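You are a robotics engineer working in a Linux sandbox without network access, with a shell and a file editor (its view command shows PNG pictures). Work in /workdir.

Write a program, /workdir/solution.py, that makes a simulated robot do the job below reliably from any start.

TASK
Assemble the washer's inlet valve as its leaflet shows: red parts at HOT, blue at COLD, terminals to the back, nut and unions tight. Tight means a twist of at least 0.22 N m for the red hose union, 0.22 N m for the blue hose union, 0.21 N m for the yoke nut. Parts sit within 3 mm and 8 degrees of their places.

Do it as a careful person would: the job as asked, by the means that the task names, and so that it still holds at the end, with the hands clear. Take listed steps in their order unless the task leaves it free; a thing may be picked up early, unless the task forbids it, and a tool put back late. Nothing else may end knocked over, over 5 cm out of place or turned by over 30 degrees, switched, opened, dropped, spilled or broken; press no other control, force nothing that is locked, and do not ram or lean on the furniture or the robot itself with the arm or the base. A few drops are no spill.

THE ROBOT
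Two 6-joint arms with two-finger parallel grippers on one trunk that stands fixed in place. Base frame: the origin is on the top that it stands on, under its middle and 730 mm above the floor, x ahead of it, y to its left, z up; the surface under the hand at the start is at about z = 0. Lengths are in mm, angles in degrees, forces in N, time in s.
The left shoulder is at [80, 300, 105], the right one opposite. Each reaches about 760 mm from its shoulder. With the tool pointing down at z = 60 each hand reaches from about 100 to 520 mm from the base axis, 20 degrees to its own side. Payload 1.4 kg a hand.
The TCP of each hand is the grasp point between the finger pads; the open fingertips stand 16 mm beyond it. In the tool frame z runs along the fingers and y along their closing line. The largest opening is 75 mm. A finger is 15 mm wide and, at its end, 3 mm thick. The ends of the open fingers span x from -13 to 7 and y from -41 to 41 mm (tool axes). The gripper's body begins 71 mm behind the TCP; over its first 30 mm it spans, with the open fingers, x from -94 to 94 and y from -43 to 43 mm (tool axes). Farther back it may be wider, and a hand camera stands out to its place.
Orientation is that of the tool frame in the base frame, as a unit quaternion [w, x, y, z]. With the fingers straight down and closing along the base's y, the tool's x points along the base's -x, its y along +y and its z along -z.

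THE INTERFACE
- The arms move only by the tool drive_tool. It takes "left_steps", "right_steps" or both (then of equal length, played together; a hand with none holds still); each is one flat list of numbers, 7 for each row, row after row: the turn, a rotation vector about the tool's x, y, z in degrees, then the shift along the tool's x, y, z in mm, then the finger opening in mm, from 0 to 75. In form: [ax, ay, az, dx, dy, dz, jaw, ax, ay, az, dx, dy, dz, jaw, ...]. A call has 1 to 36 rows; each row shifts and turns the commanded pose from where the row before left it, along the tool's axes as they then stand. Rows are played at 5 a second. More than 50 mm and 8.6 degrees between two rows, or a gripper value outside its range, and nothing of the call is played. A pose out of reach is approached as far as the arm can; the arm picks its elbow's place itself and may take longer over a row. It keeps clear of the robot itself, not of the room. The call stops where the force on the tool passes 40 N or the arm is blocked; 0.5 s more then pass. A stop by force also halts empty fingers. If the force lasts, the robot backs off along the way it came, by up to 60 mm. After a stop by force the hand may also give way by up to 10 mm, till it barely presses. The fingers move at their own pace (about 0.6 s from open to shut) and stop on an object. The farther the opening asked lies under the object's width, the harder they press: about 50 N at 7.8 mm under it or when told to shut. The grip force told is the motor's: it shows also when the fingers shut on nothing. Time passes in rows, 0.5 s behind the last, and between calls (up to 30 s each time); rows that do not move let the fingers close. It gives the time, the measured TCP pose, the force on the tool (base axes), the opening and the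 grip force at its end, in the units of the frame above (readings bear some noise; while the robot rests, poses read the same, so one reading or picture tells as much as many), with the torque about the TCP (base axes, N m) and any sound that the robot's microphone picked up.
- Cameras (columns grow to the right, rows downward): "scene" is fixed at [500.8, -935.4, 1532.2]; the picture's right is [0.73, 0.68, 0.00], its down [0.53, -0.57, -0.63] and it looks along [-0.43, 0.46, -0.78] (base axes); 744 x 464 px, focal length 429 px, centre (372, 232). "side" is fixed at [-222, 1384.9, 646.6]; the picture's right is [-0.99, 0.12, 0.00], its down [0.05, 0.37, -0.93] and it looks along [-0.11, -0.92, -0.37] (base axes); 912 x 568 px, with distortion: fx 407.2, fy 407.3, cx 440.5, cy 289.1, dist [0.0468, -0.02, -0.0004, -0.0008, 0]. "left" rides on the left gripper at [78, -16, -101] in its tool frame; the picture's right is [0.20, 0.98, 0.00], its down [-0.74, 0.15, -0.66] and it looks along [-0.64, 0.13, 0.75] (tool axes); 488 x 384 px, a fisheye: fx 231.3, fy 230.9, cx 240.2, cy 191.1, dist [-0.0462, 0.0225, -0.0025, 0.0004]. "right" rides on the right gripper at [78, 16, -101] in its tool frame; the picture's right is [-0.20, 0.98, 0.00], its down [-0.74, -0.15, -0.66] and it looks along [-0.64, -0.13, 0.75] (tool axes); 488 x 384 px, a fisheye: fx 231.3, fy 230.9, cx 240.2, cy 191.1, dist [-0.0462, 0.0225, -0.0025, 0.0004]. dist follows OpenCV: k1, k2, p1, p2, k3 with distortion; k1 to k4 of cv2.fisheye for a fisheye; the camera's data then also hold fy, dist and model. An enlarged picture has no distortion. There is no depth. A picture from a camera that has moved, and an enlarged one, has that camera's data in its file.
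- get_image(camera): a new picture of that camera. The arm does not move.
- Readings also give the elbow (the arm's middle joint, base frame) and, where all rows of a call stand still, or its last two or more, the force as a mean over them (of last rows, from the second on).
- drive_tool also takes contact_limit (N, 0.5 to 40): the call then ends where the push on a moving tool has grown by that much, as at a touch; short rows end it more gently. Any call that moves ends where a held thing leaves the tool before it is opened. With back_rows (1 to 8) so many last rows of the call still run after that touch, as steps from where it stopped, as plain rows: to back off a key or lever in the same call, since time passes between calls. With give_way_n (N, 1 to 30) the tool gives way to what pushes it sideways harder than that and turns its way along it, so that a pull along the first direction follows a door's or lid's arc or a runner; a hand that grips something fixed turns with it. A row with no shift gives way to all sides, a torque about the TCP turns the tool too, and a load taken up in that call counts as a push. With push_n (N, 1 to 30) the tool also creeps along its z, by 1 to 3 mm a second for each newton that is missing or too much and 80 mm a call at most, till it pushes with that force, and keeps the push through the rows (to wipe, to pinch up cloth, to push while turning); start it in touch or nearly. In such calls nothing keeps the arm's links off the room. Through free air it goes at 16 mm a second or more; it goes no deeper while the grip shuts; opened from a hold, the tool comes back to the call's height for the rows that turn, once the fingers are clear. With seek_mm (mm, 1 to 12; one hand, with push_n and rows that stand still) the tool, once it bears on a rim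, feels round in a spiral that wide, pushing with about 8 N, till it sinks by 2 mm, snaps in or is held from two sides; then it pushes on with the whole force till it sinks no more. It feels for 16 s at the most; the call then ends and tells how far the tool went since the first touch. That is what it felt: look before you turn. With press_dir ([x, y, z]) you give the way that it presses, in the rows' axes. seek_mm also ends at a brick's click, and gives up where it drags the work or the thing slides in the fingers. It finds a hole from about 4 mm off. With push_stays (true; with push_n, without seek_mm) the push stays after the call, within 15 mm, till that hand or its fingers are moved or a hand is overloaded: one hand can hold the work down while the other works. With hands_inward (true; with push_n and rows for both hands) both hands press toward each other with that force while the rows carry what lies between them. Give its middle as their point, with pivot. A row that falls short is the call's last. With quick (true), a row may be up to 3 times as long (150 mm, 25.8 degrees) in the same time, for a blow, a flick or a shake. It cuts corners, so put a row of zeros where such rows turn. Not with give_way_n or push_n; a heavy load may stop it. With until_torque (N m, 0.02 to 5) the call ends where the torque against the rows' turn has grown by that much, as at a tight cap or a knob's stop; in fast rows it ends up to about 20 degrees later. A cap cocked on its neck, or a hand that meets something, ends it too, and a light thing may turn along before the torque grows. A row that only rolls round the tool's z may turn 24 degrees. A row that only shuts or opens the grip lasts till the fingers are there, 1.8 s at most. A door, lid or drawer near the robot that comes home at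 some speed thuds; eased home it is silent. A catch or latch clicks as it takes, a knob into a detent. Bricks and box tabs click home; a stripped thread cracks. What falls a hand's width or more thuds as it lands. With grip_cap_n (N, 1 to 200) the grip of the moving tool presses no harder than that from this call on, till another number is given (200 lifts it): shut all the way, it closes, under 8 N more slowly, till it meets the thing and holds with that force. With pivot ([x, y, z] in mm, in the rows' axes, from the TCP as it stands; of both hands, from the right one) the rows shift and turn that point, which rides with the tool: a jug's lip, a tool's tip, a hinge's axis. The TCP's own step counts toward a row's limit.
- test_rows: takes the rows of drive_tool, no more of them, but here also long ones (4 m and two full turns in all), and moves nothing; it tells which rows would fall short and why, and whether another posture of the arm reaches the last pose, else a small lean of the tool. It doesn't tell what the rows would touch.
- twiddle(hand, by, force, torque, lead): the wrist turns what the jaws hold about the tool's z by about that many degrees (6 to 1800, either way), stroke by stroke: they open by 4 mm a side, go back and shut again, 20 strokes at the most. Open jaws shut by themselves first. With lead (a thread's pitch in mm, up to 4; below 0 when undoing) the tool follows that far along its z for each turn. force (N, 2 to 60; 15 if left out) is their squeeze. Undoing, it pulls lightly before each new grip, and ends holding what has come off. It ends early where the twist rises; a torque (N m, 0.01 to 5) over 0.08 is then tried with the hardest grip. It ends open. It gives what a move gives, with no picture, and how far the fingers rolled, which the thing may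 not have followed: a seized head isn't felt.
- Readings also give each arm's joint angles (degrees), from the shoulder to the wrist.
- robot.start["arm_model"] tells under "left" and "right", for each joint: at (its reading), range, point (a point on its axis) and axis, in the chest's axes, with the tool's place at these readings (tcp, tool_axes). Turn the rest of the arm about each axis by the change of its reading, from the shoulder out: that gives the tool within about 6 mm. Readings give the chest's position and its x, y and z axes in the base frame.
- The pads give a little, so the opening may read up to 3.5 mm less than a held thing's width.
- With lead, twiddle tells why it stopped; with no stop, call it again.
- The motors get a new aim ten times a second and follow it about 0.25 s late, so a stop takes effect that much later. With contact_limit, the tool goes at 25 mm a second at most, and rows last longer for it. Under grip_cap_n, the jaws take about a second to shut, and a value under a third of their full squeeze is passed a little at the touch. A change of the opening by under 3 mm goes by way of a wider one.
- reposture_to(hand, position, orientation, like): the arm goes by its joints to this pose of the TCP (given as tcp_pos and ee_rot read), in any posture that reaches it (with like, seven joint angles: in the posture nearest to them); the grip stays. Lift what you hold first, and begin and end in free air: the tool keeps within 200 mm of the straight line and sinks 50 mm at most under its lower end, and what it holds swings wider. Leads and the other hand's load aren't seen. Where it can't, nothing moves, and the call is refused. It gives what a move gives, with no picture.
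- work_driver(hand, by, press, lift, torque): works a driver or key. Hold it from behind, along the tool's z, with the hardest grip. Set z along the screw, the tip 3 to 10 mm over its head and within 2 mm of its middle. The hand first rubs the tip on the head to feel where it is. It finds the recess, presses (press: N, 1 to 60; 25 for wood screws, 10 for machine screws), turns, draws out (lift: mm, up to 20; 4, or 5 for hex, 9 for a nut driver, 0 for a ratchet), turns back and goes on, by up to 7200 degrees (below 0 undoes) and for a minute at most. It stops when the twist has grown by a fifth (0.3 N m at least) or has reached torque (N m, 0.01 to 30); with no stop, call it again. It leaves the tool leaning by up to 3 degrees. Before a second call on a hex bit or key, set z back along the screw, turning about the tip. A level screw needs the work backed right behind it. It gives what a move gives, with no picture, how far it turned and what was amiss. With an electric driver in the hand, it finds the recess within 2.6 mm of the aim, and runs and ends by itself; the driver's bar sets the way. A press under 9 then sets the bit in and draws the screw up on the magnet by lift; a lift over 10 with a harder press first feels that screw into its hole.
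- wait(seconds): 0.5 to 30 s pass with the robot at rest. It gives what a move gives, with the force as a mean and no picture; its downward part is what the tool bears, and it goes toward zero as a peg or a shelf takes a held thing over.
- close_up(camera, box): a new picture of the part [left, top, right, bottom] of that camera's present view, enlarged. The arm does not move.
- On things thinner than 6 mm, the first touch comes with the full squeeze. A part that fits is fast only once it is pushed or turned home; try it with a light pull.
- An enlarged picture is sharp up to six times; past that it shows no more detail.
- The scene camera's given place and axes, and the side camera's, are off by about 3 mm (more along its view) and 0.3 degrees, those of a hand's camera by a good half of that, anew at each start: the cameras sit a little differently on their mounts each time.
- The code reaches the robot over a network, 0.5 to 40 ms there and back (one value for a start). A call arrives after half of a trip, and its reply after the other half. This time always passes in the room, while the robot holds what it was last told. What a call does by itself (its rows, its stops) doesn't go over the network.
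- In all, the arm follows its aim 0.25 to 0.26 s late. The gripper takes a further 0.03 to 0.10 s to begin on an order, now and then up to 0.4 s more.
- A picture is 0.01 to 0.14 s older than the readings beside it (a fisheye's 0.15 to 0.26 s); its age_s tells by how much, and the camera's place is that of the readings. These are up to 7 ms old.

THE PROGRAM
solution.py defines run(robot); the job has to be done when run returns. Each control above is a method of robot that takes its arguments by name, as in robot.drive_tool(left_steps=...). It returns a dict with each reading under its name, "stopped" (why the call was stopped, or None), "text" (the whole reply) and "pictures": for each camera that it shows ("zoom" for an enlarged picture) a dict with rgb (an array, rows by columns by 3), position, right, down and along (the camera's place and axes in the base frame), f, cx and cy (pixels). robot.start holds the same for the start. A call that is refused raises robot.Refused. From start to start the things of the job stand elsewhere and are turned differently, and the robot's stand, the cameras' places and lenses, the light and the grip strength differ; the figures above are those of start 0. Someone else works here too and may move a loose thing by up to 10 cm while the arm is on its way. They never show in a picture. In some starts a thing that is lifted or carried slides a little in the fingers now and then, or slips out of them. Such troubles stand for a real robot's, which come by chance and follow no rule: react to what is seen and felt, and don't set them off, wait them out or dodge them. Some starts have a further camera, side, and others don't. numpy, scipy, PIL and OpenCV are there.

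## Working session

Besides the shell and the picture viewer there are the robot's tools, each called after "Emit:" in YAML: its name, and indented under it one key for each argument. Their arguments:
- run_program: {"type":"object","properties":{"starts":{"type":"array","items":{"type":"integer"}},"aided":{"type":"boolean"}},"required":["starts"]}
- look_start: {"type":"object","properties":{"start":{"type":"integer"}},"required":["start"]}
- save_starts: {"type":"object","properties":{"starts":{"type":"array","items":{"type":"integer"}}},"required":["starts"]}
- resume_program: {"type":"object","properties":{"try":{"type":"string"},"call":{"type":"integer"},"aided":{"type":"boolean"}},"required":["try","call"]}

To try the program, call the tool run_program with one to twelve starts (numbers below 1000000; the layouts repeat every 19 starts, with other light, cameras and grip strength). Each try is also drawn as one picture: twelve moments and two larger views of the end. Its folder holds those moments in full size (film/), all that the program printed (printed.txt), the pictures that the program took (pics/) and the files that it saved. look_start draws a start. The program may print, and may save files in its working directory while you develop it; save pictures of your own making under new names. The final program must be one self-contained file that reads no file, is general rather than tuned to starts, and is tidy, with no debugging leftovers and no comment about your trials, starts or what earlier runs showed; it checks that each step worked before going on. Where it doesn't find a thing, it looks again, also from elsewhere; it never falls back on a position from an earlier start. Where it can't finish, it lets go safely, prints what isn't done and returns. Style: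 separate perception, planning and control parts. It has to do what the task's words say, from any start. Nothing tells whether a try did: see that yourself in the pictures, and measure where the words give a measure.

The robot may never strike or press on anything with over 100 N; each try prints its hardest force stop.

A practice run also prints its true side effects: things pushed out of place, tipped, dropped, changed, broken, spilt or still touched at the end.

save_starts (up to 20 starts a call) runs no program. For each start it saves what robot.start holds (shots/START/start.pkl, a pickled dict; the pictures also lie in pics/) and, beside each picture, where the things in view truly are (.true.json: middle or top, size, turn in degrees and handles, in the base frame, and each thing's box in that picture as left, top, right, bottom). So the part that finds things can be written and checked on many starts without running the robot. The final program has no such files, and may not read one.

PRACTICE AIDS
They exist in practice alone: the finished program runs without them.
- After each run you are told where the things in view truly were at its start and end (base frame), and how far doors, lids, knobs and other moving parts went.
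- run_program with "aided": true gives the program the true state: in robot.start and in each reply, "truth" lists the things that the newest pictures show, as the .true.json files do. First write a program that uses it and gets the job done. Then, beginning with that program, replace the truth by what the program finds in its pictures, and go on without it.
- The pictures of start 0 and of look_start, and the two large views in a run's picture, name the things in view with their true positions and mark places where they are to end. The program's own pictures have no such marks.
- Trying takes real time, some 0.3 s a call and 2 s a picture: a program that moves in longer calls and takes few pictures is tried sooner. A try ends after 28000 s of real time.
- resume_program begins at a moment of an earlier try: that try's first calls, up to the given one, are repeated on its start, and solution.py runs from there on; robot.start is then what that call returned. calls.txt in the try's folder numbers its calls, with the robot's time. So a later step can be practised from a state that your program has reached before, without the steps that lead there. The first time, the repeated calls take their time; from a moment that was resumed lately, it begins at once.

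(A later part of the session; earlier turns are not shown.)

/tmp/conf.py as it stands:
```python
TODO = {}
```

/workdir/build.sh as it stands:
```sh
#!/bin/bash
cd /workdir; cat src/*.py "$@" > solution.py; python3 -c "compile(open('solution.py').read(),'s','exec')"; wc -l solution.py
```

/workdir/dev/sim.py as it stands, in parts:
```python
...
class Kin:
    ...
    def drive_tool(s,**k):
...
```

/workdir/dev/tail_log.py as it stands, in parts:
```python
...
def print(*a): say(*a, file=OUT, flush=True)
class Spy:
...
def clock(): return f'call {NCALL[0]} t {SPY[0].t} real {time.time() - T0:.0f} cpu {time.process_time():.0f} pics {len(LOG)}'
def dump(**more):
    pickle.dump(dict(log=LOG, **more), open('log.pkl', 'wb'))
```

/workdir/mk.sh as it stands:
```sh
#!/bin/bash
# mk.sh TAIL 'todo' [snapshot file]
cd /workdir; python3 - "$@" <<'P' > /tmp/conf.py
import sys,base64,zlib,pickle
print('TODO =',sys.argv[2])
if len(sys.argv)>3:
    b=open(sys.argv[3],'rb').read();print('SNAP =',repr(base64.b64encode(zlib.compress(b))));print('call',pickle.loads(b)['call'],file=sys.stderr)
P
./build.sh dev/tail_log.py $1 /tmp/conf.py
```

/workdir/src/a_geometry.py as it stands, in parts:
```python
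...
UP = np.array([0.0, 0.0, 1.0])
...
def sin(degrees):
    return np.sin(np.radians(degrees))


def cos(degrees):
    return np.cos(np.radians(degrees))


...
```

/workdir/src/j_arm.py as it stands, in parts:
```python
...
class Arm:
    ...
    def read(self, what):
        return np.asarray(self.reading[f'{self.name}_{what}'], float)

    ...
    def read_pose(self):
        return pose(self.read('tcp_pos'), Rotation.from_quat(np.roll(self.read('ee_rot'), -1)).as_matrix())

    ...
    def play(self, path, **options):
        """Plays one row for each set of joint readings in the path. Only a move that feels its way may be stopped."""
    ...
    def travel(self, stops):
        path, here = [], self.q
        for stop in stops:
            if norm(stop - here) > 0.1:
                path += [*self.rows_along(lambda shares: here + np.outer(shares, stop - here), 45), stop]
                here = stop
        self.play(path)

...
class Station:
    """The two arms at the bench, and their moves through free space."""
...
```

```bash
cd /workdir; awk '/== plunger guide at HOT/,/== plunger guide at COLD/' runs/027_start2/out.txt | cut -c1-170 | sed -n 12,75p; awk '/== hose union at COLD/,/does not go in/' runs/027_start2/out.txt | cut -c1-170 | grep -v anchor | sed -n 8,60p
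```

```text
    anchor left 115 [1.01 0.79 0.04 0.06 0.05 0.17] 
    fit check_base plunger [115, 114] 0.77 [-0.09 -0.06  0.03 -0.22  0.28  0.05]
    anchor right 116 [ 0.    0.02 -0.06 -0.02  0.04 -0.01] 
    anchor left 117 [ 0.01  0.04 -0.13 -0.05 -0.12 -0.03] 
    fit insert plunger guide [117, 116] 0.69 [-0.06  0.02  0.16 -0.02 -0.07 -0.22]
     line insert [-0.75  0.45 -0.42  0.12  0.13 -0.2 ] F [-4.1  2.9 -1.9] M [ 0.03 -0.04  0.  ] w 21.8 ff 26.4
     line insert [ 0.36 -0.21  0.37  0.12  0.13 -0.  ] F [-0.6 -0.4  0.5] M [0.05 0.   0.08] w 21.8 ff 26.7
     line insert [-0.94  0.7  -2.8   0.03  0.25 -0.13] F [ 4.4 -2.7  1.4] M [ 0.04 -0.02  0.03] w 21.8 ff 26.1
     line insert [ 0.07 -0.19  0.65 -0.11 -0.1  -0.03] F [-1.6  0.8 -1.3] M [-0.01 -0.01  0.03] w 21.8 ff 25.8
      [229] stopped: touch
     line insert [-1.34  0.92 10.52 -0.4  -0.75  0.09] F [-0.2  0.9  3.4] M [0.01 0.05 0.03] w 21.8 ff 25.5
     press  [ 0.19  0.02 -0.64] F [-2.6  2.   5.2] M [-0.01 -0.02  0.02] w 21.8 ff 25.8
    anchor right 118 [-0.1   0.05  0.17 -0.01 -0.04 -0.01] 
    anchor left 119 [ 0.12 -0.44  0.89  0.18  0.07 -0.04] 
    fit insert plunger guide [119, 118] 0.76 [-0.13  0.03  0.02  0.07  0.06 -0.37]
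     line insert [ 0.23  0.75 -3.71  0.24  0.15  0.09] F [-3.9  1.9 -1.9] M [ 0.03 -0.03  0.03] w 21.8 ff 26.0
     line insert [ 0.51 -0.96 -0.15  0.25  0.04 -0.11] F [-3.7  2.7 -1.7] M [ 0.03 -0.04 -0.01] w 21.8 ff 25.9
     line insert [-0.01  0.91 -0.5   0.02  0.28  0.09] F [ 5.5 -3.2  2.8] M [0.06 0.01 0.02] w 21.8 ff 26.2
     line insert [-0.94 -0.49  0.25  0.13 -0.08 -0.11] F [-1.1  2.  -0.3] M [-0.07 -0.05  0.01] w 21.8 ff 26.7
      [237] stopped: touch
     line insert [-1.15  1.01 11.84 -0.28 -0.61  0.07] F [-4.9  3.6 -2.1] M [0.01 0.05 0.04] w 21.8 ff 26.5
     press  [ 0.3  -0.37 -1.14] F [-4.9  3.5  5.7] M [0.02 0.   0.  ] w 21.8 ff 26.2
      [239] drive_tool the left tool went since the first touch: [0.5, 0.5, -0.2]
     press {'seek_mm': 2.5} [ 0.06  1.6  -0.86] F [ 0.3 -0.6 12.6] M [ 0.09 -0.03  0.03] w 21.8 ff 26.0
    anchor right 120 [-0.1   0.07  0.17 -0.   -0.01  0.01] 
    anchor left 121 [ 0.02 -1.46  0.75 -0.17 -0.15 -0.03] 
    fit insert plunger guide [121, 120] 0.77 [ 0.05  0.02  0.04  0.07 -0.16 -0.63]
     line insert [ 0.82  0.48 -4.44 -0.03  0.32  0.39] F [-5.8  3.4  0.2] M [-0.02 -0.04 -0.08] w 21.8 ff 26.5
     line insert [-2.02  0.3  -1.7   0.24  0.74  0.03] F [-5.1  3.2 -1.3] M [-0.07 -0.01 -0.02] w 21.8 ff 26.1
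     line insert [-1.61  0.7  -0.12  0.31  0.4   0.13] F [ 1.8 -0.5  4.3] M [-0.05 -0.01 -0.05] w 21.8 ff 26.2
     line insert [-1.48  0.59  0.98  0.33  0.4  -0.11] F [-3.7  3.   2.3] M [-0.05 -0.04  0.03] w 21.8 ff 25.7
      [246] stopped: touch
     line insert [-0.98  1.61 12.6   0.04  0.09  0.2 ] F [-2.5  1.3  0. ] M [-0.01  0.01  0.03] w 21.8 ff 25.9
     press  [-0.39 -0.19 -1.02] F [ 1.6 -1.8 11.3] M [0.02 0.07 0.03] w 21.8 ff 25.9
      [248] drive_tool the left tool went since the first touch: [0.5, 0.5, -0.3]
     press {'seek_mm': 2.5} [ 0.57  1.02 -0.89] F [ 2.7 -0.7 14.6] M [0.05 0.04 0.04] w 21.8 ff 25.3
    anchor right 122 [-0.1   0.17 -0.    0.01 -0.    0.04] 
    anchor left 123 [-0.9  -0.17  0.17 -0.12  0.07 -0.04] 
    fit insert plunger guide [123, 122] 0.74 [-0.03  0.01  0.04  0.02  0.02 -0.7 ]
     line insert [-1.31  0.54 -4.98  0.34  0.59  0.52] F [-4.5  3.1  2.6] M [-0.08 -0.01 -0.06] w 21.8 ff 25.8
     line insert [-0.98  0.74 -1.98  0.34  0.6  -0.  ] F [ 3.1 -1.8  4.9] M [ 0.02  0.09 -0.04] w 21.8 ff 25.6
     line insert [ 0.53  0.56  0.15  0.37 -0.21  0.12] F [-2.8  1.5 -1.1] M [-0.01  0.08 -0.06] w 21.8 ff 26.5
     line insert [ 2.33  0.89  0.81  0.09 -0.53  0.09] F [-4.2  2.3 -0.1] M [-0.03  0.01  0.  ] w 21.8 ff 25.6
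      [255] stopped: touch
     line insert [ 1.49  0.02 12.31 -0.54 -1.52 -0.2 ] F [-5.9  3.3 -0.2] M [0.   0.03 0.02] w 21.8 ff 26.4
     press  [ 0.09  0.21 -1.01] F [-0.7  1.   7.1] M [-0.05  0.05 -0.03] w 21.8 ff 26.5
      [257] drive_tool the left tool went since the first touch: [0.5, -0.2, -0.3]
     press {'seek_mm': 2.5} [-0.16 -1.08 -0.84] F [ 2.2  0.3 12.7] M [0.03 0.21 0.04] w 21.8 ff 25.5
    anchor right 124 [-0.09 -0.12  0.07 -0.01 -0.   -0.02] 
    anchor left 125 [ 1.35  1.64 -0.14  0.08 -0.09  0.32] 
    fit insert plunger guide [125, 124] 0.73 [-1.23  0.18  0.13  0.37  2.59 -0.33]
     line insert [ 1.85  0.45 -4.75  0.07 -0.31  0.33] F [ 3.  -1.8  7.5] M [ 0.02  0.07 -0.04] w 21.8 ff 26.1
     line insert [-0.5   0.67 -2.06  0.56  0.47  0.31] F [-3.6  2.5 -1.7] M [-0.01 -0.05  0.  ] w 21.8 ff 25.8
     line insert [-0.48  0.76 -0.28  0.43  0.37 -0.02] F [-2.9  2.7 -1.9] M [ 0.02 -0.03  0.01] w 21.8 ff 25.7
     line insert [-0.76  0.85  0.86  0.05 -0.18 -0.06] F [ 3.7 -3.   5.2] M [0.04 0.01 0.  ] w 21.8 ff 26.1
      [264] stopped: touch
     line insert [-0.83  0.97 11.92 -0.11 -0.74 -0.03] F [-0.7  1.2  5.2] M [-0.02  0.03 -0.02] w 21.8 ff 26.0
     press  [-0.    0.01 -0.51] F [-3.8  3.6  4. ] M [-0.06  0.02  0.  ] w 21.8 ff 26.2
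      [266] drive_tool the left tool went since the first touch: [0.6, 0.4, -0.4]
     press {'seek_mm': 2.5} [ 1.2   2.93 -1.53] F [-1.7  0.1 13.3] M [-0.07  0.08  0.05] w 21.8 ff 26.1
    anchor right 126 [-0.04  0.25 -0.03  0.03 -0.02  0.05] 
    anchor left 127 [-1.16 -2.18  0.49 -0.08 -0.01 -0.28] 
    fit insert plunger guide [127, 126] 0.76 [-0.12  0.01  0.16 -0.03 -0.08  0.46]
     line insert [-0.21 -0.37 -4.05 -0.06  0.17  0.36] F [-2.9  2.7  0.8] M [-0.09 -0.05 -0.03] w 21.8 ff 26.3
     line pick [ 0.21 -0.2  -0.04 -0.01  0.1  -0.04] F [0.4 0.5 1. ] M [ 0.    0.05 -0.07] w 64.0 ff 0.0
     shut F [-0.4  1.2  0.1] M [-0.03 -0.02 -0.03] w 34.8 ff 26.1
    fit check_load blue hose union [279] 0.7 [-0.04  0.3   0.25  0.24  0.12  0.15]
    fit check_base valve [281] 0.46 [ 0.13 -0.84  0.9  -0.19 -0.15  0.05]
    fit check_base hose washer [281, 280] 0.76 [-0.17 -0.06  0.08 -0.95  0.12  0.31]
    fit insert blue hose union [283, 282] 0.62 [-0.32 -0.18 -0.   -0.33  0.53 -0.07]
     line insert [-0.75  0.02 -0.5  -0.29  0.13 -0.  ] F [ 3.2 -4.9  1.2] M [ 0.02  0.06 -0.02] w 34.8 ff 25.8
     line insert [-0.17  0.33  1.    0.11 -0.16  0.06] F [ 0.1  0.  -0.4] M [0.02 0.04 0.01] w 34.8 ff 25.8
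     line insert [ 1.12  0.96  8.17 -0.23 -0.47  0.17] F [ 0.6 -2.2 13.1] M [ 0.06  0.23 -0.01] w 34.8 ff 26.2
     press  [0.1 0.  0.1] F [-1.9  0.9 10.1] M [0.06 0.19 0.03] w 34.8 ff 26.8
    fit insert blue hose union [285, 284] 0.57 [ 0.03  0.    0.04 -0.07  0.21 -0.45]
     line insert [ 1.24 -0.5  -4.6  -0.2  -0.23 -0.08] F [-3.6  3.6 -2.1] M [ 0.01 -0.05  0.01] w 34.8 ff 25.6
     line insert [ 0.04  0.03 -0.83  0.21  0.19 -0.03] F [-3.   2.4 -1.6] M [ 0.01 -0.06  0.04] w 34.8 ff 25.7
      [843] stopped: touch
     line insert [-0.69  1.35 11.62 -0.27 -0.47  0.  ] F [-4.4  4.2 -1.1] M [ 0.05  0.01 -0.02] w 34.8 ff 25.9
     press  [-0.59 -0.09 -0.83] F [-3.2  4.2  3.2] M [-0.05  0.06  0.01] w 34.8 ff 25.9
      [845] drive_tool the left tool went since the first touch: [0.5, -0.1, -0.3]
     press {'seek_mm': 2.5} [-0.08 -0.36 -0.76] F [ 2.1 -2.1 11.9] M [-0.04  0.14  0.02] w 34.8 ff 25.7
    fit insert blue hose union [287, 286] 0.57 [-0.37 -0.27  0.16 -0.83  1.31 -0.12]
     line insert [ 0.13  0.82 -4.77  0.25  0.32  0.82] F [-1.9  3.6  0.8] M [-0.08 -0.01 -0.03] w 34.8 ff 25.8
     line insert [-1.68  0.9  -2.14  0.72  0.51 -0.13] F [-1.1  2.6  0.1] M [-0.02  0.   -0.03] w 34.8 ff 26.7
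     line insert [-1.19  1.11 -0.27  0.38  0.34  0.04] F [ 3.2 -3.3  4.8] M [-0.03  0.01 -0.04] w 34.8 ff 25.8
     line insert [-1.1   1.42  0.78  0.09 -0.07  0.04] F [-4.1  5.3 -0.5] M [-0.04  0.    0.01] w 34.8 ff 25.3
      [852] stopped: touch
     line insert [-1.71  1.82 11.62  0.03 -0.2  -0.14] F [-3.6  4.1 -1.1] M [-0.02  0.02  0.  ] w 34.8 ff 26.1
     press  [ 0.    0.01 -0.79] F [-4.8  4.6  4.6] M [-0.06  0.03  0.  ] w 34.8 ff 26.0
      [854] drive_tool the left tool went since the first touch: [0.3, 0.3, -0.6]
     press {'seek_mm': 2.5} [ 0.92  2.26 -0.97] F [ 0.9 -2.6 12.2] M [-0.08  0.01  0.06] w 34.8 ff 25.8
    fit insert blue hose union [289, 288] 0.58 [-0.14  0.03 -0.1  -0.09  0.67 -0.14]
     line insert [-1.52  0.73 -4.6   0.24  0.97  0.48] F [-3.9  3.5  1.6] M [-0.1   0.01 -0.02] w 34.8 ff 25.7
     line insert [-1.42  0.45 -2.11  0.43  0.77 -0.21] F [-3.   3.4 -0.4] M [-0.09  0.    0.  ] w 34.8 ff 26.0
     line insert [-1.34  1.15 -0.39  0.08  0.01  0.  ] F [ 1.6 -2.1  5.4] M [-0.06  0.12 -0.07] w 34.8 ff 25.9
     line insert [-1.23  0.76  0.73  0.29  0.16  0.05] F [-3.3  4.7  1.5] M [-0.1   0.07 -0.01] w 34.8 ff 26.9
      [861] stopped: touch
     line insert [-1.56  1.74 12.   -0.03 -0.14  0.05] F [-3.6  4.5 -1.5] M [ 0.01 -0.02  0.  ] w 34.8 ff 25.9
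     press  [-0.18 -0.48 -0.93] F [-3.1  3.9  3.4] M [-0.03  0.07 -0.01] w 34.8 ff 26.0
      [863] drive_tool the left tool went since the first touch: [0.5, 0.0, -0.3]
     press {'seek_mm': 2.5} [-0.87 -0.67 -1.02] F [-3.1  3.8  7.7] M [-0.04  0.    0.06] w 34.8 ff 26.3
    fit insert blue hose union [291, 290] 0.61 [-0.05 -0.01  0.06 -0.02  0.04  0.14]
     line insert [-0.89  0.88 -4.37  0.64  0.38  0.49] F [-3.2  5.2  0.8] M [-0.04 -0.05 -0.01] w 34.8 ff 26.4
     line insert [-1.73  1.96 -1.61  0.79  0.78  0.05] F [-0.8  1.6 -1.1] M [-0.03 -0.02  0.  ] w 34.8 ff 26.1
     line insert [-2.12  1.47 -0.17  0.49  0.47  0.05] F [ 2.9 -2.7  5.1] M [-0.03  0.05  0.02] w 34.8 ff 25.5
     line insert [-1.53  1.9   0.61  0.17  0.31 -0.07] F [-3.   5.4  1.1] M [0.02 0.03 0.03] w 34.8 ff 26.1
      [870] stopped: touch
     line insert [-2.14  2.28 12.05 -0.09  0.04 -0.19] F [-3.3  4.4 -1.5] M [ 0.01 -0.02 -0.01] w 34.8 ff 26.3
     press  [-0.01  0.31 -0.71] F [ 1.5 -1.7 10.1] M [-0.05  0.1  -0.01] w 34.8 ff 26.2
      [872] drive_tool the left tool went since the first touch: [0.5, -0.1, -0.4]
     press {'seek_mm': 2.5} [-0.57 -0.86 -1.24] F [-3.3  2.9  9.8] M [-0.15  0.04 -0.01] w 34.8 ff 26.1
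    fit insert blue hose union [293, 292] 0.58 [-0.04  0.01  0.01 -0.02  0.17  0.32]
     line insert [-0.8   1.83 -4.24  0.68  0.65  0.15] F [-2.8  3.3  2.1] M [-0.07 -0.07 -0.02] w 34.8 ff 26.3
     line insert [-1.    1.64 -1.89  0.39  0.37 -0.08] F [-0.1  0.   4.3] M [-0.03  0.01 -0.04] w 34.8 ff 25.9
     line insert [-1.19  1.23 -0.08  0.46  0.5   0.14] F [-2.6  1.6  1.3] M [ 0.02 -0.02  0.01] w 34.8 ff 25.6
     line insert [-1.19  1.45  0.99  0.28  0.24 -0.06] F [ 0.4 -0.4  6.1] M [-0.04  0.06  0.01] w 34.8 ff 25.6
```

```bash
cd /workdir; sed -n 236,242p runs/027_start2/calls.txt | cut -c1-250; sed -n 843,847p runs/027_start2/calls.txt | cut -c1-250; cat dev/x8.py | head -30
cat > dev/x9.py <<'E'
def run(robot):
    robot = Spy(robot); st = Station(robot); arm = st.arms[0]
    q0 = np.array([-29., 18, 86, 62, -3, -13])
    arm.travel([q0]); arm.play([arm.q] * 3)
    def raw(steps, **o):
        """steps in base axes"""
        R = arm.read_pose[:3, :3]; t = robot.t
        rows = np.c_[np.zeros((len(steps), 3)), np.array(steps) @ R, np.full(len(steps), 75.)]
        arm.reading = robot.drive_tool(left_steps=rows.round(4).ravel().tolist(), **o); return robot.t - t
    rad = np.array([cos(-29), sin(-29), 0]); tan = np.array([-sin(-29), cos(-29), 0]); B = np.array([rad, tan, UP])
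    def series(name, steps, rest=1, **o):
        print(name); p0, j0 = arm.read('tcp_pos'), arm.q; tot = np.zeros(3)
        for s in steps:
            s = np.atleast_2d(s); dt = raw([*(s @ B)] + [np.zeros(3)] * rest, **o); tot += s.sum(0)
            print('  cmd', tot, 'got', B @ (arm.read('tcp_pos') - p0), 'dq', arm.q - j0, 'F', B @ arm.read('contact_force'), round(dt, 1))
    series('radial .7', [[.7, 0, 0]] * 8 + [[-.7, 0, 0]] * 8)
    series('tang .7', [[0, .7, 0]] * 6 + [[0, -.7, 0]] * 6)
    series('down 1.5', [[0, 0, -1.5]] * 6 + [[0, 0, 1.5]] * 6)
    series('rest', [[0, 0, 0]] * 3, rest=5)
    series('down 10', [[[0, 0, -2.5]] * 4] * 2 + [[[0, 0, 2.5]] * 4] * 2)
    series('down 10 cl', [[[0, 0, -2.5]] * 4] * 2 + [[[0, 0, 2.5]] * 4] * 2, contact_limit=15)
    print('end', clock()); dump()
E
./mk.sh dev/x9.py '{}'
```

```text
236 309.2 s drive_tool
237 310.6 s drive_tool
238 312.2 s drive_tool
239 329.1 s drive_tool
240 329.1 s close_up
241 329.2 s close_up
242 330.2 s drive_tool
843 1333.9 s drive_tool
844 1335.5 s drive_tool
845 1352.4 s drive_tool
846 1352.4 s close_up
847 1352.6 s close_up
CASES={'blue hose union': [([31.57, 8.41, 132.41, 72.89, -8.62, -43.54], [27.94, 6.45, 125.24, 82.42, -6.6, -46.59], 43, 1.0, 3.5), ([28.54, 4.6, 134.04, 71.85, -10.56, -45.55], [24.96, 3.15, 126.4, 81.47, -8.73, -48.68], 43, 1.0, 3.8), ([25.26, 0.93, 135.66, 70.95, -12.65, -47.79], [21.74, -0.03, 127.6, 80.62, -11.0, -50.98], 43, 0.9, 3.5), ([38.87, 7.6, 133.22, 70.63, -1.29, -26.06], [36.61, 3.54, 127.36, 80.57, -0.11, -27.99], 43, 0.5, 1.6), ([34.81, -2.39, 137.24, 67.8, -4.14, -29.29], [32.42, -5.46, 130.26, 77.99, -3.22, -31.5], 43, 0.5, 0.7), ([36.96, 2.62, 135.23, 69.15, -2.64, -27.58], [34.63, -0.97, 128.79, 79.24, -1.58, -29.66], 43, 0.5, 1.5), ([21.7, -2.57,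 137.28, 70.21, -14.89, -50.29], [18.28, -3.03, 128.85, 79.89, -13.43, -53.49], 43, -0.6, 2.9), ([45.25, 16.0, 130.32, 72.39, 6.3, -8.11], [45.25, 10.27, 126.27, 82.16, 6.3, -8.12], 43, -2.1, -2.4), ([17.83, -5.84, 138.86, 69.66, -17.3, -53.1], [14.56, -5.82, 130.1, 79.31, -16.01, -56.25], 43, -2.6, 2.1), ([13.61, -8.83, 140.41, 69.34, -19.86, -56.27], [10.54, -8.37, 131.39, 78.91, -18.74, -59.31], 43, -4.5, 1.2), ([9.02, -11.45, 141.92, 69.26, -22.56, -59.88], [6.22, -10.61, 132.69, 78.72, -21.59, -62.72], 43, -6.4, -0.2), ([48.5, 16.13, 130.71, 72.22, 11.81, 7.47], [50.86, 10.54, 126.84, 82.04, 10.32, 9.34], 43, -6.7, -6.2), ([4.04, -13.62, 143.37, 69.46, -25.36, -63.99], [1.6, -12.48, 133.98, 78.78, -24.53, -66.52], 43, -8.0, -1.8), ([-1.32, -15.21, 144.74, 69.97, -28.21, -68.65], [-3.3, -13.91, 135.27, 79.13, -27.53, -70.75], 43, -9.5, -3.4)], 'strainer': [([3.38, 13.02, 127.59, 67.09, -7.28, 1.55], [2.49, 7.78, 123.34, 76.69, -6.86, 0.75], 24, 4.9, 3.6)], 'plunger guide': [([-36.12, 2.38, 131.17, 62.15, 6.29, -18.9], [-36.09, -1.86, 125.41, 72.15, 6.28, -18.87], 29.7, 14.7, 15.4), ([-46.3, 3.59, 129.28, 64.58, -5.64, -34.51], [-48.4, 0.87, 122.46, 74.3, -5.0, -36.53], 29.7, 18.4, 13.7), ([-35.11, 7.5, 128.36, 64.79, 7.54, -17.36], [-35.08, 2.99, 123.13, 74.53, 7.53, -17.33], 29.7, 15.9, 13.5), ([-37.33, -2.82, 134.01, 59.61, 4.86, -20.54], [-37.31, -6.77, 127.75, 69.82, 4.85, -20.51], 29.7, 13.4, 14.9), ([-48.6, -0.68, 131.78, 62.47, -7.95, -36.27], [-50.76, -3.06, 124.54, 72.37, -7.44, -38.39], 29.7, 14.4, 12.7), ([-38.77, -8.1, 136.87, 57.2, 3.22, -22.29], [-38.75, -11.75, 130.15, 67.57, 3.22, -22.27], 29.7, 11.9, 14.3), ([-44.22, 7.91, 126.81, 66.8, -3.52, -32.87], [-46.27, 4.85, 120.44, 76.32, -2.77, -34.79], 29.7, 18.6, 11.7), ([-34.22, 12.63, 125.47, 67.55, 8.63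, -15.86], [-34.18, 7.87, 120.8, 77.0, 8.62, -15.82], 29.7, 17.0, 11.0), ([-40.47, -13.44, 139.73, 54.96, 1.33, -24.18], [-40.46, -16.77, 132.58, 65.44, 1.33, -24.17], 29.7, 10.7, 13.1), ([-42.35, 12.24, 124.39, 69.09, -1.58, -31.34], [-44.35, 8.86, 118.5, 78.4, -0.72, -33.14], 29.7, 18.2, 9.6), ([-42.51, -18.83, 142.58, 52.93, -0.86, -26.24], [-42.51, -21.81, 135.03, 63.45, -0.86, -26.24], 29.7, 8.7, 8.3), ([-51.17, -4.89, 134.29, 60.49, -10.49, -38.17], [-53.38, -6.92, 126.68, 70.54, -10.11, -40.39], 29.7, 9.9, 8.2), ([-44.95, -24.24, 145.38, 51.14, -3.43, -28.5], [-44.97, -26.84, 137.47, 61.64, -3.43, -28.52], 29.7, 3.5, 3.1), ([-54.02, -8.99, 136.8, 58.68, -13.29, -40.25], [-56.27, -10.67, 128.84, 68.84, -13.02, -42.55], 29.7, 4.6, 2.9), ([-27.11, 6.29, 130.99, 62.72, 17.71, -2.58], [-24.53, 1.57, 126.19, 72.99, 16.81, -0.05], 29.7, 5.1, 2.5), ([-57.19, -12.94, 139.28, 57.06, -16.36, -42.54], [-59.47, -14.26, 131.01, 67.32, -16.21, -44.91], 29.7, -0.3, -2.0), ([-60.7, -16.68, 141.71, 55.67, -19.74, -45.07], [-63.0, -17.64, 133.17, 66.0, -19.69, -47.51], 29.7, -4.7, -6.3), ([-64.59, -20.12, 144.08, 54.54, -23.43, -47.9], [-66.87, -20.75, 135.31, 64.93, -23.47, -50.39], 29.7, -8.6, -10.2), ([-68.86, -23.17, 146.36, 53.71, -27.45, -51.09], [-71.08, -23.5, 137.41, 64.14, -27.55, -53.59], 29.7, -11.9, -13.5), ([-73.5, -25.71, 148.53, 53.21, -31.76, -54.71], [-75.62, -25.8, 139.45, 63.7, -31.89, -57.2], 29.7, -14.6, -16.3), ([-78.48, -27.59, 150.57, 53.08, -36.34, -58.87], [-80.44, -27.55, 141.41, 63.64, -36.45, -61.28], 29.7, -16.7, -18.4), ([-83.74, -28.66, 152.45, 53.36, -41.08, -63.67], [-85.47, -28.64, 143.28, 64.02, -41.14, -65.94], 29.7, -18.2, -19.8)]}
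def run(robot):
    st = Station(robot); arm = st.arms[0]
    for nm, cases in CASES.items():
        print(nm)
        for q, q2, w, f, f2 in cases:
            q, q2 = np.array(q), np.array(q2); res = []
            for inward in (0, 4, 8, 12):
                T = forward(1, q); T = shifted(T, inward * unit(arm_base(1) + [0, 0, 40] - T[:3, 3]))
                path = np.concatenate([forward(1, np.linspace(arm.q, q2, 8)), T[None]]); steps = inverse(path[:-1]) @ path[1:]
                r = robot.test_rows(left_steps=np.c_[rotation_vector(steps[:, :3, :3]), steps[:, :3, 3], np.full(len(steps), w + 6)].round(3).ravel().tolist())
                res.append('ok' if 'every row' in r['text'] else r['text'][28:38])
            if res[0] == 'ok': print('  ', q.round(), f, f2, res)
    print({k: v for k, v in r.items() if k != 'pictures'})
2210 solution.py
```

Emit:
run_program:
  starts: [2,10]
  aided: true

```text
start 2: the program ran to its end; ended at 57 s after 53 calls; force stops 0; side effects: none; picture: runs/030_start2/film.png
truly, at the start (base frame, mm): diaphragm middle [501.0, 227.0, 20.0], turned -56.0 degrees; plunger middle [441.0, 174.0, 26.0], turned 0.0 degrees; plunger guide middle [222.0, 223.0, 35.0], turned -136.0 degrees; red coil middle [185.0, 11.0, 17.0], turned -123.0 degrees; strainer middle [250.0, 349.0, 28.0], turned -170.0 degrees; hose washer middle [289.0, 210.0, 22.0], turned -90.0 degrees; diaphragm middle [377.0, -372.0, 20.0], turned -69.0 degrees; plunger middle [519.0, -195.0, 26.0], turned 110.0 degrees; plunger guide middle [294.0, -359.0, 35.0], turned -114.0 degrees; blue coil middle [469.0, 357.0, 29.0], turned -80.0 degrees; strainer middle [271.0, -122.0, 28.0], turned -62.0 degrees; hose washer middle [289.0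, -170.0, 22.0], turned -90.0 degrees; coil yoke middle [279.0, 95.0, 22.0], turned -90.0 degrees; red hose union middle [235.0, -236.0, 35.0], turned -109.0 degrees; blue hose union middle [311.0, 264.0, 35.0], turned 127.0 degrees; yoke nut middle [204.0, -130.0, 13.0], turned 58.0 degrees
truly, at the end (base frame, mm): diaphragm middle [501.0, 227.0, 20.0], turned -56.0 degrees; plunger middle [441.0, 174.0, 26.0], turned 0.0 degrees; plunger guide middle [222.0, 223.0, 35.0], turned -136.0 degrees; red coil middle [185.0, 11.0, 17.0], turned -123.0 degrees; strainer middle [250.0, 349.0, 28.0], turned -170.0 degrees; hose washer middle [289.0, 210.0, 22.0], turned -90.0 degrees; diaphragm middle [377.0, -372.0, 20.0], turned -69.0 degrees; plunger middle [519.0, -195.0, 26.0], turned 110.0 degrees; plunger guide middle [294.0, -359.0, 35.0], turned -114.0 degrees; blue coil middle [469.0, 357.0, 29.0], turned -80.0 degrees; strainer middle [271.0, -122.0, 28.0], turned -62.0 degrees; hose washer middle [289.0, -170.0, 22.0], turned -90.0 degrees; coil yoke middle [279.0, 95.0, 22.0], turned -90.0 degrees; red hose union middle [235.0, -236.0, 35.0], turned -109.0 degrees; blue hose union middle [311.0, 264.0, 35.0], turned 127.0 degrees; yoke nut middle [204.0, -130.0, 13.0], turned 58.0 degrees

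start 10: the program ran to its end; ended at 58 s after 53 calls; force stops 0; side effects: none; picture: runs/030_start10/film.png
truly, at the start (base frame, mm): diaphragm middle [517.0, 352.0, 11.0], turned -39.0 degrees; plunger middle [286.0, 262.0, 26.0], turned -26.0 degrees; plunger guide middle [140.0, 154.0, 23.0], turned -137.0 degrees; red coil middle [266.0, -349.0, 29.0], turned -90.0 degrees; strainer middle [236.0, 278.0, 28.0], turned 158.0 degrees; diaphragm middle [282.0, -187.0, 20.0], turned 159.0 degrees; plunger middle [463.0, -198.0, 26.0], turned 134.0 degrees; plunger guide middle [208.0, -278.0, 35.0], turned 23.0 degrees; blue coil middle [406.0, 300.0, 29.0], turned -63.0 degrees; strainer middle [476.0, -164.0, 28.0], turned -52.0 degrees; hose washer middle [239.0, -220.0, 22.0], turned -90.0 degrees; coil yoke middle [229.0, 45.0, 22.0], turned -90.0 degrees; red hose union middle [329.0, -385.0, 35.0], turned -176.0 degrees; blue hose union middle [412.0, 198.0, 35.0], turned 36.0 degrees; yoke nut middle [209.0, -160.0, 21.0], turned 106.0 degrees; valve body middle [372.0, -30.0, 60.0], turned -90.0 degrees
truly, at the end (base frame, mm): diaphragm middle [517.0, 352.0, 11.0], turned -39.0 degrees; plunger middle [286.0, 262.0, 26.0], turned -26.0 degrees; plunger guide middle [140.0, 154.0, 23.0], turned -137.0 degrees; red coil middle [266.0, -349.0, 29.0], turned -90.0 degrees; strainer middle [236.0, 278.0, 28.0], turned 158.0 degrees; diaphragm middle [282.0, -187.0, 20.0], turned 159.0 degrees; plunger middle [463.0, -198.0, 26.0], turned 134.0 degrees; plunger guide middle [208.0, -278.0, 35.0], turned 23.0 degrees; blue coil middle [406.0, 300.0, 29.0], turned -63.0 degrees; strainer middle [476.0, -164.0, 28.0],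 turned -52.0 degrees; hose washer middle [239.0, -220.0, 22.0], turned -90.0 degrees; coil yoke middle [229.0, 45.0, 22.0], turned -90.0 degrees; red hose union middle [329.0, -385.0, 35.0], turned -176.0 degrees; blue hose union middle [412.0, 198.0, 35.0], turned 36.0 degrees; yoke nut middle [209.0, -160.0, 21.0], turned 106.0 degrees; valve body middle [372.0, -30.0, 60.0], turned -90.0 degrees
```

```bash
cd /workdir; cut -c1-150 runs/030_start2/out.txt; cut -c1-150 runs/030_start10/out.txt | head -32
```

```text
radial .7
  cmd [0.7 0.  0. ] got [ 1.08 -0.09  1.  ] dq [-0.02 -0.1  -0.07 -0.19 -0.02 -0.01] F [-2.51 -0.02 -1.3 ] 0.9
  cmd [1.4 0.  0. ] got [1.87 0.35 1.5 ] dq [ 0.08 -0.07 -0.21 -0.22  0.06 -0.03] F [-3.52 -0.46 -1.5 ] 0.9
  cmd [2.1 0.  0. ] got [2.66 0.56 0.8 ] dq [ 0.09  0.25 -0.5  -0.12 -0.01 -0.02] F [-2.64  0.02 -1.8 ] 1.0
  cmd [2.8 0.  0. ] got [3.77 0.83 1.  ] dq [ 0.11  0.4  -0.73 -0.14 -0.04  0.01] F [-3.33 -0.59 -1.2 ] 0.9
  cmd [3.5 0.  0. ] got [3.77 0.83 1.  ] dq [ 0.11  0.4  -0.73 -0.14 -0.04  0.01] F [-4.47 -0.19 -0.3 ] 0.9
  cmd [4.2 0.  0. ] got [5.41 1.17 1.5 ] dq [ 0.15  0.67 -1.2  -0.05 -0.09 -0.05] F [-4.36  0.44 -0.7 ] 0.9
  cmd [4.9 0.  0. ] got [6.59 0.91 0.9 ] dq [ 0.11  0.94 -1.43 -0.09 -0.1  -0.09] F [-4.    0.41 -1.6 ] 0.9
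  cmd [5.6 0.  0. ] got [7.67 0.59 1.4 ] dq [ 0.1   1.14 -1.81  0.03  0.02  0.02] F [-3.38  0.53 -1.8 ] 0.9
  cmd [4.9 0.  0. ] got [6.72 0.87 0.6 ] dq [ 0.12  1.08 -1.55 -0.   -0.05 -0.09] F [ 1.22 -0.35 -0.1 ] 0.9
  cmd [4.2 0.  0. ] got [6.56 0.55 0.6 ] dq [ 0.07  1.04 -1.5  -0.01 -0.05 -0.03] F [ 2.68 -0.92  1.1 ] 0.9
  cmd [3.5 0.  0. ] got [ 5.17  0.58 -0.1 ] dq [ 0.11  0.93 -1.21  0.02  0.04 -0.  ] F [3.49 0.1  0.8 ] 0.9
  cmd [2.8 0.  0. ] got [ 3.08  0.22 -0.7 ] dq [ 0.04  0.7  -0.78  0.07  0.01  0.03] F [4.98 0.7  1.4 ] 0.9
  cmd [2.1 0.  0. ] got [ 2.43  0.77 -0.7 ] dq [ 0.13  0.55 -0.57  0.02  0.02  0.01] F [ 3.91 -0.46  1.8 ] 0.9
  cmd [1.4 0.  0. ] got [ 1.33  1.31 -0.8 ] dq [ 0.16  0.34 -0.27 -0.03 -0.08  0.05] F [ 4.03 -0.05  0.4 ] 1.0
  cmd [0.7 0.  0. ] got [ 0.51  0.74 -0.7 ] dq [ 0.07  0.15 -0.04 -0.07 -0.1  -0.03] F [ 4.67 -0.38  0.7 ] 0.9
  cmd [-0.  0.  0.] got [-0.47  0.43 -0.5 ] dq [ 0.02 -0.07  0.2  -0.09 -0.11 -0.08] F [ 2.84 -0.37  1.8 ] 0.9
tang .7
  cmd [0.  0.7 0. ] got [-0.21  0.8   0.  ] dq [ 0.13 -0.05  0.07 -0.02  0.02  0.01] F [ 1.99 -0.5   0.6 ] 0.9
  cmd [0.  1.4 0. ] got [-0.18  1.16  0.  ] dq [ 0.18 -0.05  0.07 -0.02  0.03  0.07] F [ 3.   -0.05  0.6 ] 0.9
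  cmd [0.  2.1 0. ] got [-0.1   2.46  0.1 ] dq [ 0.4  -0.03  0.01  0.01  0.05  0.04] F [ 3.24 -0.49  1.4 ] 0.9
  cmd [0.  2.8 0. ] got [-0.04  2.95  0.1 ] dq [ 0.48 -0.02 -0.    0.01  0.06  0.  ] F [ 0.96 -1.53  0.5 ] 0.9
  cmd [0.  3.5 0. ] got [-0.34  4.73  0.3 ] dq [ 0.77 -0.09  0.05  0.02  0.11  0.17] F [-0.91 -0.62 -1.1 ] 0.9
  cmd [0.  4.2 0. ] got [-0.32  5.31  0.4 ] dq [ 0.84 -0.19  0.17 -0.11  0.09  0.24] F [ 0.7  -0.64 -0.8 ] 0.9
  cmd [0.  3.5 0. ] got [-0.25  4.78  0.4 ] dq [ 0.75 -0.17  0.14 -0.1   0.08  0.27] F [-0.27  0.08 -0.5 ] 0.9
  cmd [0.  2.8 0. ] got [-0.25  4.78  0.5 ] dq [ 0.75 -0.17  0.12 -0.07  0.08  0.27] F [ 0.46 -0.2  -0.6 ] 1.0
  cmd [0.  2.1 0. ] got [0.28 4.04 0.3 ] dq [ 0.62 -0.06  0.02 -0.09  0.07  0.28] F [1.09 0.72 0.4 ] 0.9
  cmd [0.  1.4 0. ] got [-0.17  2.99  0.1 ] dq [ 0.46 -0.16  0.19 -0.16  0.04  0.23] F [2.54 0.38 1.3 ] 0.9
  cmd [0.  0.7 0. ] got [-0.26  2.94  0.1 ] dq [ 0.45 -0.18  0.22 -0.17  0.04  0.22] F [2.45 0.33 0.8 ] 0.9
  cmd [ 0. -0.  0.] got [-0.31  2.   -0.4 ] dq [ 0.3  -0.18  0.34 -0.28  0.02  0.18] F [1.85 0.79 0.9 ] 0.9
down 1.5
  cmd [ 0.   0.  -1.5] got [-0.38 -0.55 -0.9 ] dq [-0.07  0.02  0.17 -0.08  0.04  0.03] F [ 0.81  1.02 -0.9 ] 0.9
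  cmd [ 0.  0. -3.] got [ 0.53 -0.96 -1.7 ] dq [-0.16  0.13  0.21 -0.34 -0.02 -0.04] F [1.54 0.51 0.8 ] 0.9
  cmd [ 0.   0.  -4.5] got [ 0.18 -1.16 -3.5 ] dq [-0.14  0.02  0.77 -0.82  0.1   0.07] F [2.68 0.11 0.5 ] 0.9
  cmd [ 0.  0. -6.] got [ 0.6 -1.5 -4.2] dq [-0.2   0.12  0.79 -0.95  0.09  0.02] F [0.39 0.33 0.7 ] 0.9
  cmd [ 0.   0.  -7.5] got [ 0.18 -1.16 -6.5 ] dq [-0.14  0.04  1.43 -1.5   0.09 -0.03] F [1.19 0.32 0.9 ] 1.0
  cmd [ 0.  0. -9.] got [ 0.42 -1.37 -6.8 ] dq [-0.19 -0.01  1.56 -1.69  0.04 -0.07] F [0.72 0.97 0.8 ] 0.9
  cmd [ 0.   0.  -7.5] got [ 0.78 -1.4  -6.5 ] dq [-0.19  0.07  1.39 -1.6   0.03 -0.08] F [-1.68  0.56 -1.5 ] 0.9
  cmd [ 0.  0. -6.] got [ 2.04 -0.58 -5.1 ] dq [-0.07  0.    1.19 -1.69  0.05  0.05] F [-2.79  0.28 -1.4 ] 0.9
  cmd [ 0.   0.  -4.5] got [ 1.89 -1.35 -3.8 ] dq [-0.19 -0.04  0.95 -1.41  0.02 -0.07] F [-0.24  0.44 -1.  ] 0.9
  cmd [ 0.  0. -3.] got [ 1.98 -1.3  -2.5 ] dq [-0.19 -0.02  0.63 -1.11  0.02 -0.06] F [-0.35 -0.19 -1.1 ] 0.9
  cmd [ 0.   0.  -1.5] got [ 2.24 -1.16 -0.6 ] dq [-0.16  0.03  0.13 -0.66  0.03 -0.04] F [ 1.24 -0.8  -0.6 ] 0.9
  cmd [0. 0. 0.] got [ 2.5  -1.01  0.8 ] dq [-0.14  0.08 -0.26 -0.32  0.03 -0.02] F [-1.67  0.33 -1.9 ] 0.9
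rest
  cmd [0. 0. 0.] got [0.  0.  0.1] dq [ 0.   -0.   -0.02  0.02  0.    0.  ] F [-2.28 -0.01 -1.3 ] 1.7
  cmd [0. 0. 0.] got [0.09 0.05 0.1 ] dq [ 0.01  0.02 -0.05  0.03  0.    0.01] F [-1.31  0.3  -0.9 ] 1.8
  cmd [0. 0. 0.] got [0.09 0.05 0.2 ] dq [ 0.01  0.02 -0.07  0.05  0.    0.01] F [-1.52  0.07 -0.2 ] 1.7
down 10
  cmd [  0.   0. -10.] got [-1.83 -0.21 -8.3 ] dq [-0.03 -0.03  1.9  -1.51  0.01 -0.04] F [-0.65 -0.48  1.5 ] 1.5
  cmd [  0.   0. -20.] got [ -2.18  -0.41 -18.4 ] dq [-0.05  0.02  4.13 -3.79 -0.01 -0.17] F [ 0.99 -0.14  0.8 ] 1.5
  cmd [  0.   0. -10.] got [ -0.84  -0.35 -10.1 ] dq [-0.05 -0.13  2.47 -2.34 -0.03 -0.16] F [-2.18 -0.41 -1.  ] 1.5
  cmd [0. 0. 0.] got [-0.29 -0.5  -0.9 ] dq [-0.08 -0.06  0.29 -0.22 -0.02 -0.08] F [-1.69 -0.25 -2.1 ] 1.5
down 10 cl
  cmd [  0.   0. -10.] got [-1.28  0.66 -7.7 ] dq [ 0.12  0.09  1.61 -1.34  0.03 -0.01] F [ 0.76 -0.95  2.2 ] 1.5
  cmd [  0.   0. -20.] got [ -1.77   0.51 -17.8 ] dq [ 0.09  0.12  3.87 -3.63  0.02 -0.03] F [ 0.75 -0.73  1.  ] 1.5
  cmd [  0.   0. -10.] got [ -1.18   0.49 -10.2 ] dq [ 0.07  0.04  2.25 -2.04 -0.02 -0.05] F [-0.42  0.34 -2.5 ] 1.5
  cmd [0. 0. 0.] got [-0.37  0.25  0.1 ] dq [ 0.06  0.02 -0.05  0.14  0.05  0.05] F [-1.83  0.82 -1.7 ] 1.5
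end call 53 t 56.6 real 25 cpu 1 pics 0
radial .7
  cmd [0.7 0.  0. ] got [0.87 0.48 0.9 ] dq [ 0.06  0.09 -0.32  0.12 -0.04 -0.04] F [-2.37 -0.06 -1.1 ] 0.9
  cmd [1.4 0.  0. ] got [2.62 0.42 1.3 ] dq [ 0.03  0.39 -0.8   0.2  -0.09 -0.06] F [-3.1   0.23 -1.  ] 1.0
  cmd [2.1 0.  0. ] got [3.06 0.67 1.4 ] dq [ 0.06  0.38 -0.8   0.1  -0.13 -0.15] F [-3.85 -0.07 -1.5 ] 0.9
  cmd [2.8 0.  0. ] got [5.3  0.54 0.9 ] dq [ 0.04  0.89 -1.38  0.16 -0.14 -0.16] F [-4.96 -0.12 -1.7 ] 0.9
  cmd [3.5 0.  0. ] got [6.2  0.58 1.2 ] dq [ 0.08  0.95 -1.52  0.09 -0.06 -0.13] F [-2.47  1.15 -0.2 ] 1.0
  cmd [4.2 0.  0. ] got [6.81 0.92 0.9 ] dq [ 0.13  1.09 -1.63  0.07 -0.05 -0.08] F [-3.99  0.19 -1.6 ] 0.9
  cmd [4.9 0.  0. ] got [6.86 0.83 0.9 ] dq [ 0.11  1.11 -1.65  0.07 -0.06 -0.1 ] F [-3.29 -0.45 -0.9 ] 1.0
  cmd [5.6 0.  0. ] got [8.13 0.39 0.6 ] dq [ 0.07  1.5  -2.12  0.26 -0.03 -0.15] F [-3.22  0.04 -1.4 ] 0.9
  cmd [4.9 0.  0. ] got [8.13 0.39 0.7 ] dq [ 0.05  1.4  -2.    0.13 -0.07 -0.16] F [-2.94 -0.26 -1.3 ] 1.0
  cmd [4.2 0.  0. ] got [7.75 0.87 0.3 ] dq [ 0.09  1.46 -1.99  0.22 -0.13 -0.12] F [ 2.69 -0.11  0.3 ] 0.9
  cmd [3.5 0.  0. ] got [7.12 0.97 0.3 ] dq [ 0.13  1.41 -1.94  0.31 -0.08 -0.09] F [3.49 0.1  0.4 ] 1.0
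  cmd [2.8 0.  0. ] got [5.87 0.97 0.4 ] dq [ 0.12  1.13 -1.58  0.24 -0.08 -0.09] F [ 4.04 -0.28  0.7 ] 0.9
  cmd [2.1 0.  0. ] got [5.87 0.97 0.4 ] dq [ 0.12  1.13 -1.58  0.24 -0.08 -0.09] F [3.04 0.08 0.3 ] 0.9
  cmd [1.4 0.  0. ] got [ 3.54  1.05 -0.7 ] dq [ 0.08  0.88 -1.02  0.22 -0.22 -0.13] F [ 3.84 -0.73  1.4 ] 1.0
  cmd [0.7 0.  0. ] got [ 2.16  0.85 -0.6 ] dq [ 0.05  0.56 -0.62  0.13 -0.23 -0.16] F [ 4.12 -0.    0.6 ] 0.9
  cmd [-0.  0.  0.] got [ 2.16  0.85 -0.6 ] dq [ 0.05  0.56 -0.62  0.13 -0.23 -0.16] F [3.85 0.07 1.4 ] 1.0
tang .7
  cmd [0.  0.7 0. ] got [-0.1   0.17  0.  ] dq [ 0.03 -0.02  0.03 -0.01  0.01  0.03] F [3.84 0.3  0.9 ] 0.9
  cmd [0.  1.4 0. ] got [-0.23  1.24  0.2 ] dq [ 0.21 -0.05  0.02  0.03  0.02 -0.04] F [3.71 0.11 1.9 ] 1.0
  cmd [0.  2.1 0. ] got [-0.32  1.19  0.2 ] dq [ 0.2  -0.07  0.05  0.03  0.02 -0.05] F [ 2.76 -0.64  0.9 ] 0.9
  cmd [0.  2.8 0. ] got [0.16 2.6  1.  ] dq [ 0.47 -0.01 -0.21  0.18  0.18  0.09] F [-0.42 -0.69 -0.9 ] 1.0
  cmd [0.  3.5 0. ] got [0.29 3.59 1.1 ] dq [ 0.58  0.06 -0.33  0.26  0.08  0.1 ] F [ 1.11 -0.76  0.  ] 0.9
  cmd [0.  4.2 0. ] got [0.29 3.59 1.2 ] dq [ 0.58  0.06 -0.35  0.28  0.08  0.1 ] F [ 0.48 -0.65  0.1 ] 1.0
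  cmd [0.  3.5 0. ] got [0.29 3.59 1.2 ] dq [ 0.58  0.06 -0.35  0.28  0.08  0.1 ] F [ 1.44 -0.12  0.4 ] 0.9
  cmd [0.  2.8 0. ] got [-0.21  2.86  0.  ] dq [ 0.45 -0.05  0.06 -0.02  0.08  0.2 ] F [ 3.36 -0.08  1.3 ] 1.0
  cmd [0.  2.1 0. ] got [-0.14  2.32  0.  ] dq [ 0.37 -0.03  0.04 -0.01  0.06  0.12] F [ 1.7   0.03 -0.4 ] 0.9
  cmd [0.  1.4 0. ] got [-0.26  1.91  0.2 ] dq [ 0.31 -0.06  0.03  0.03  0.05  0.06] F [ 0.25  0.37 -0.5 ] 0.9
  cmd [0.  0.7 0. ] got [-0.81  1.26  0.3 ] dq [ 0.2  -0.18  0.17  0.01  0.03  0.07] F [3.76 0.03 0.9 ] 1.0
  cmd [ 0. -0.  0.] got [-0.75  0.73  0.3 ] dq [ 0.12 -0.16  0.15  0.02  0.02 -0.01] F [ 0.5  -0.07  0.  ] 0.9
down 1.5
  cmd [ 0.   0.  -1.5] got [ 0.02 -0.45 -0.6 ] dq [-0.03 -0.04  0.2  -0.21  0.11  0.09] F [1.95 0.4  1.7 ] 1.0
```

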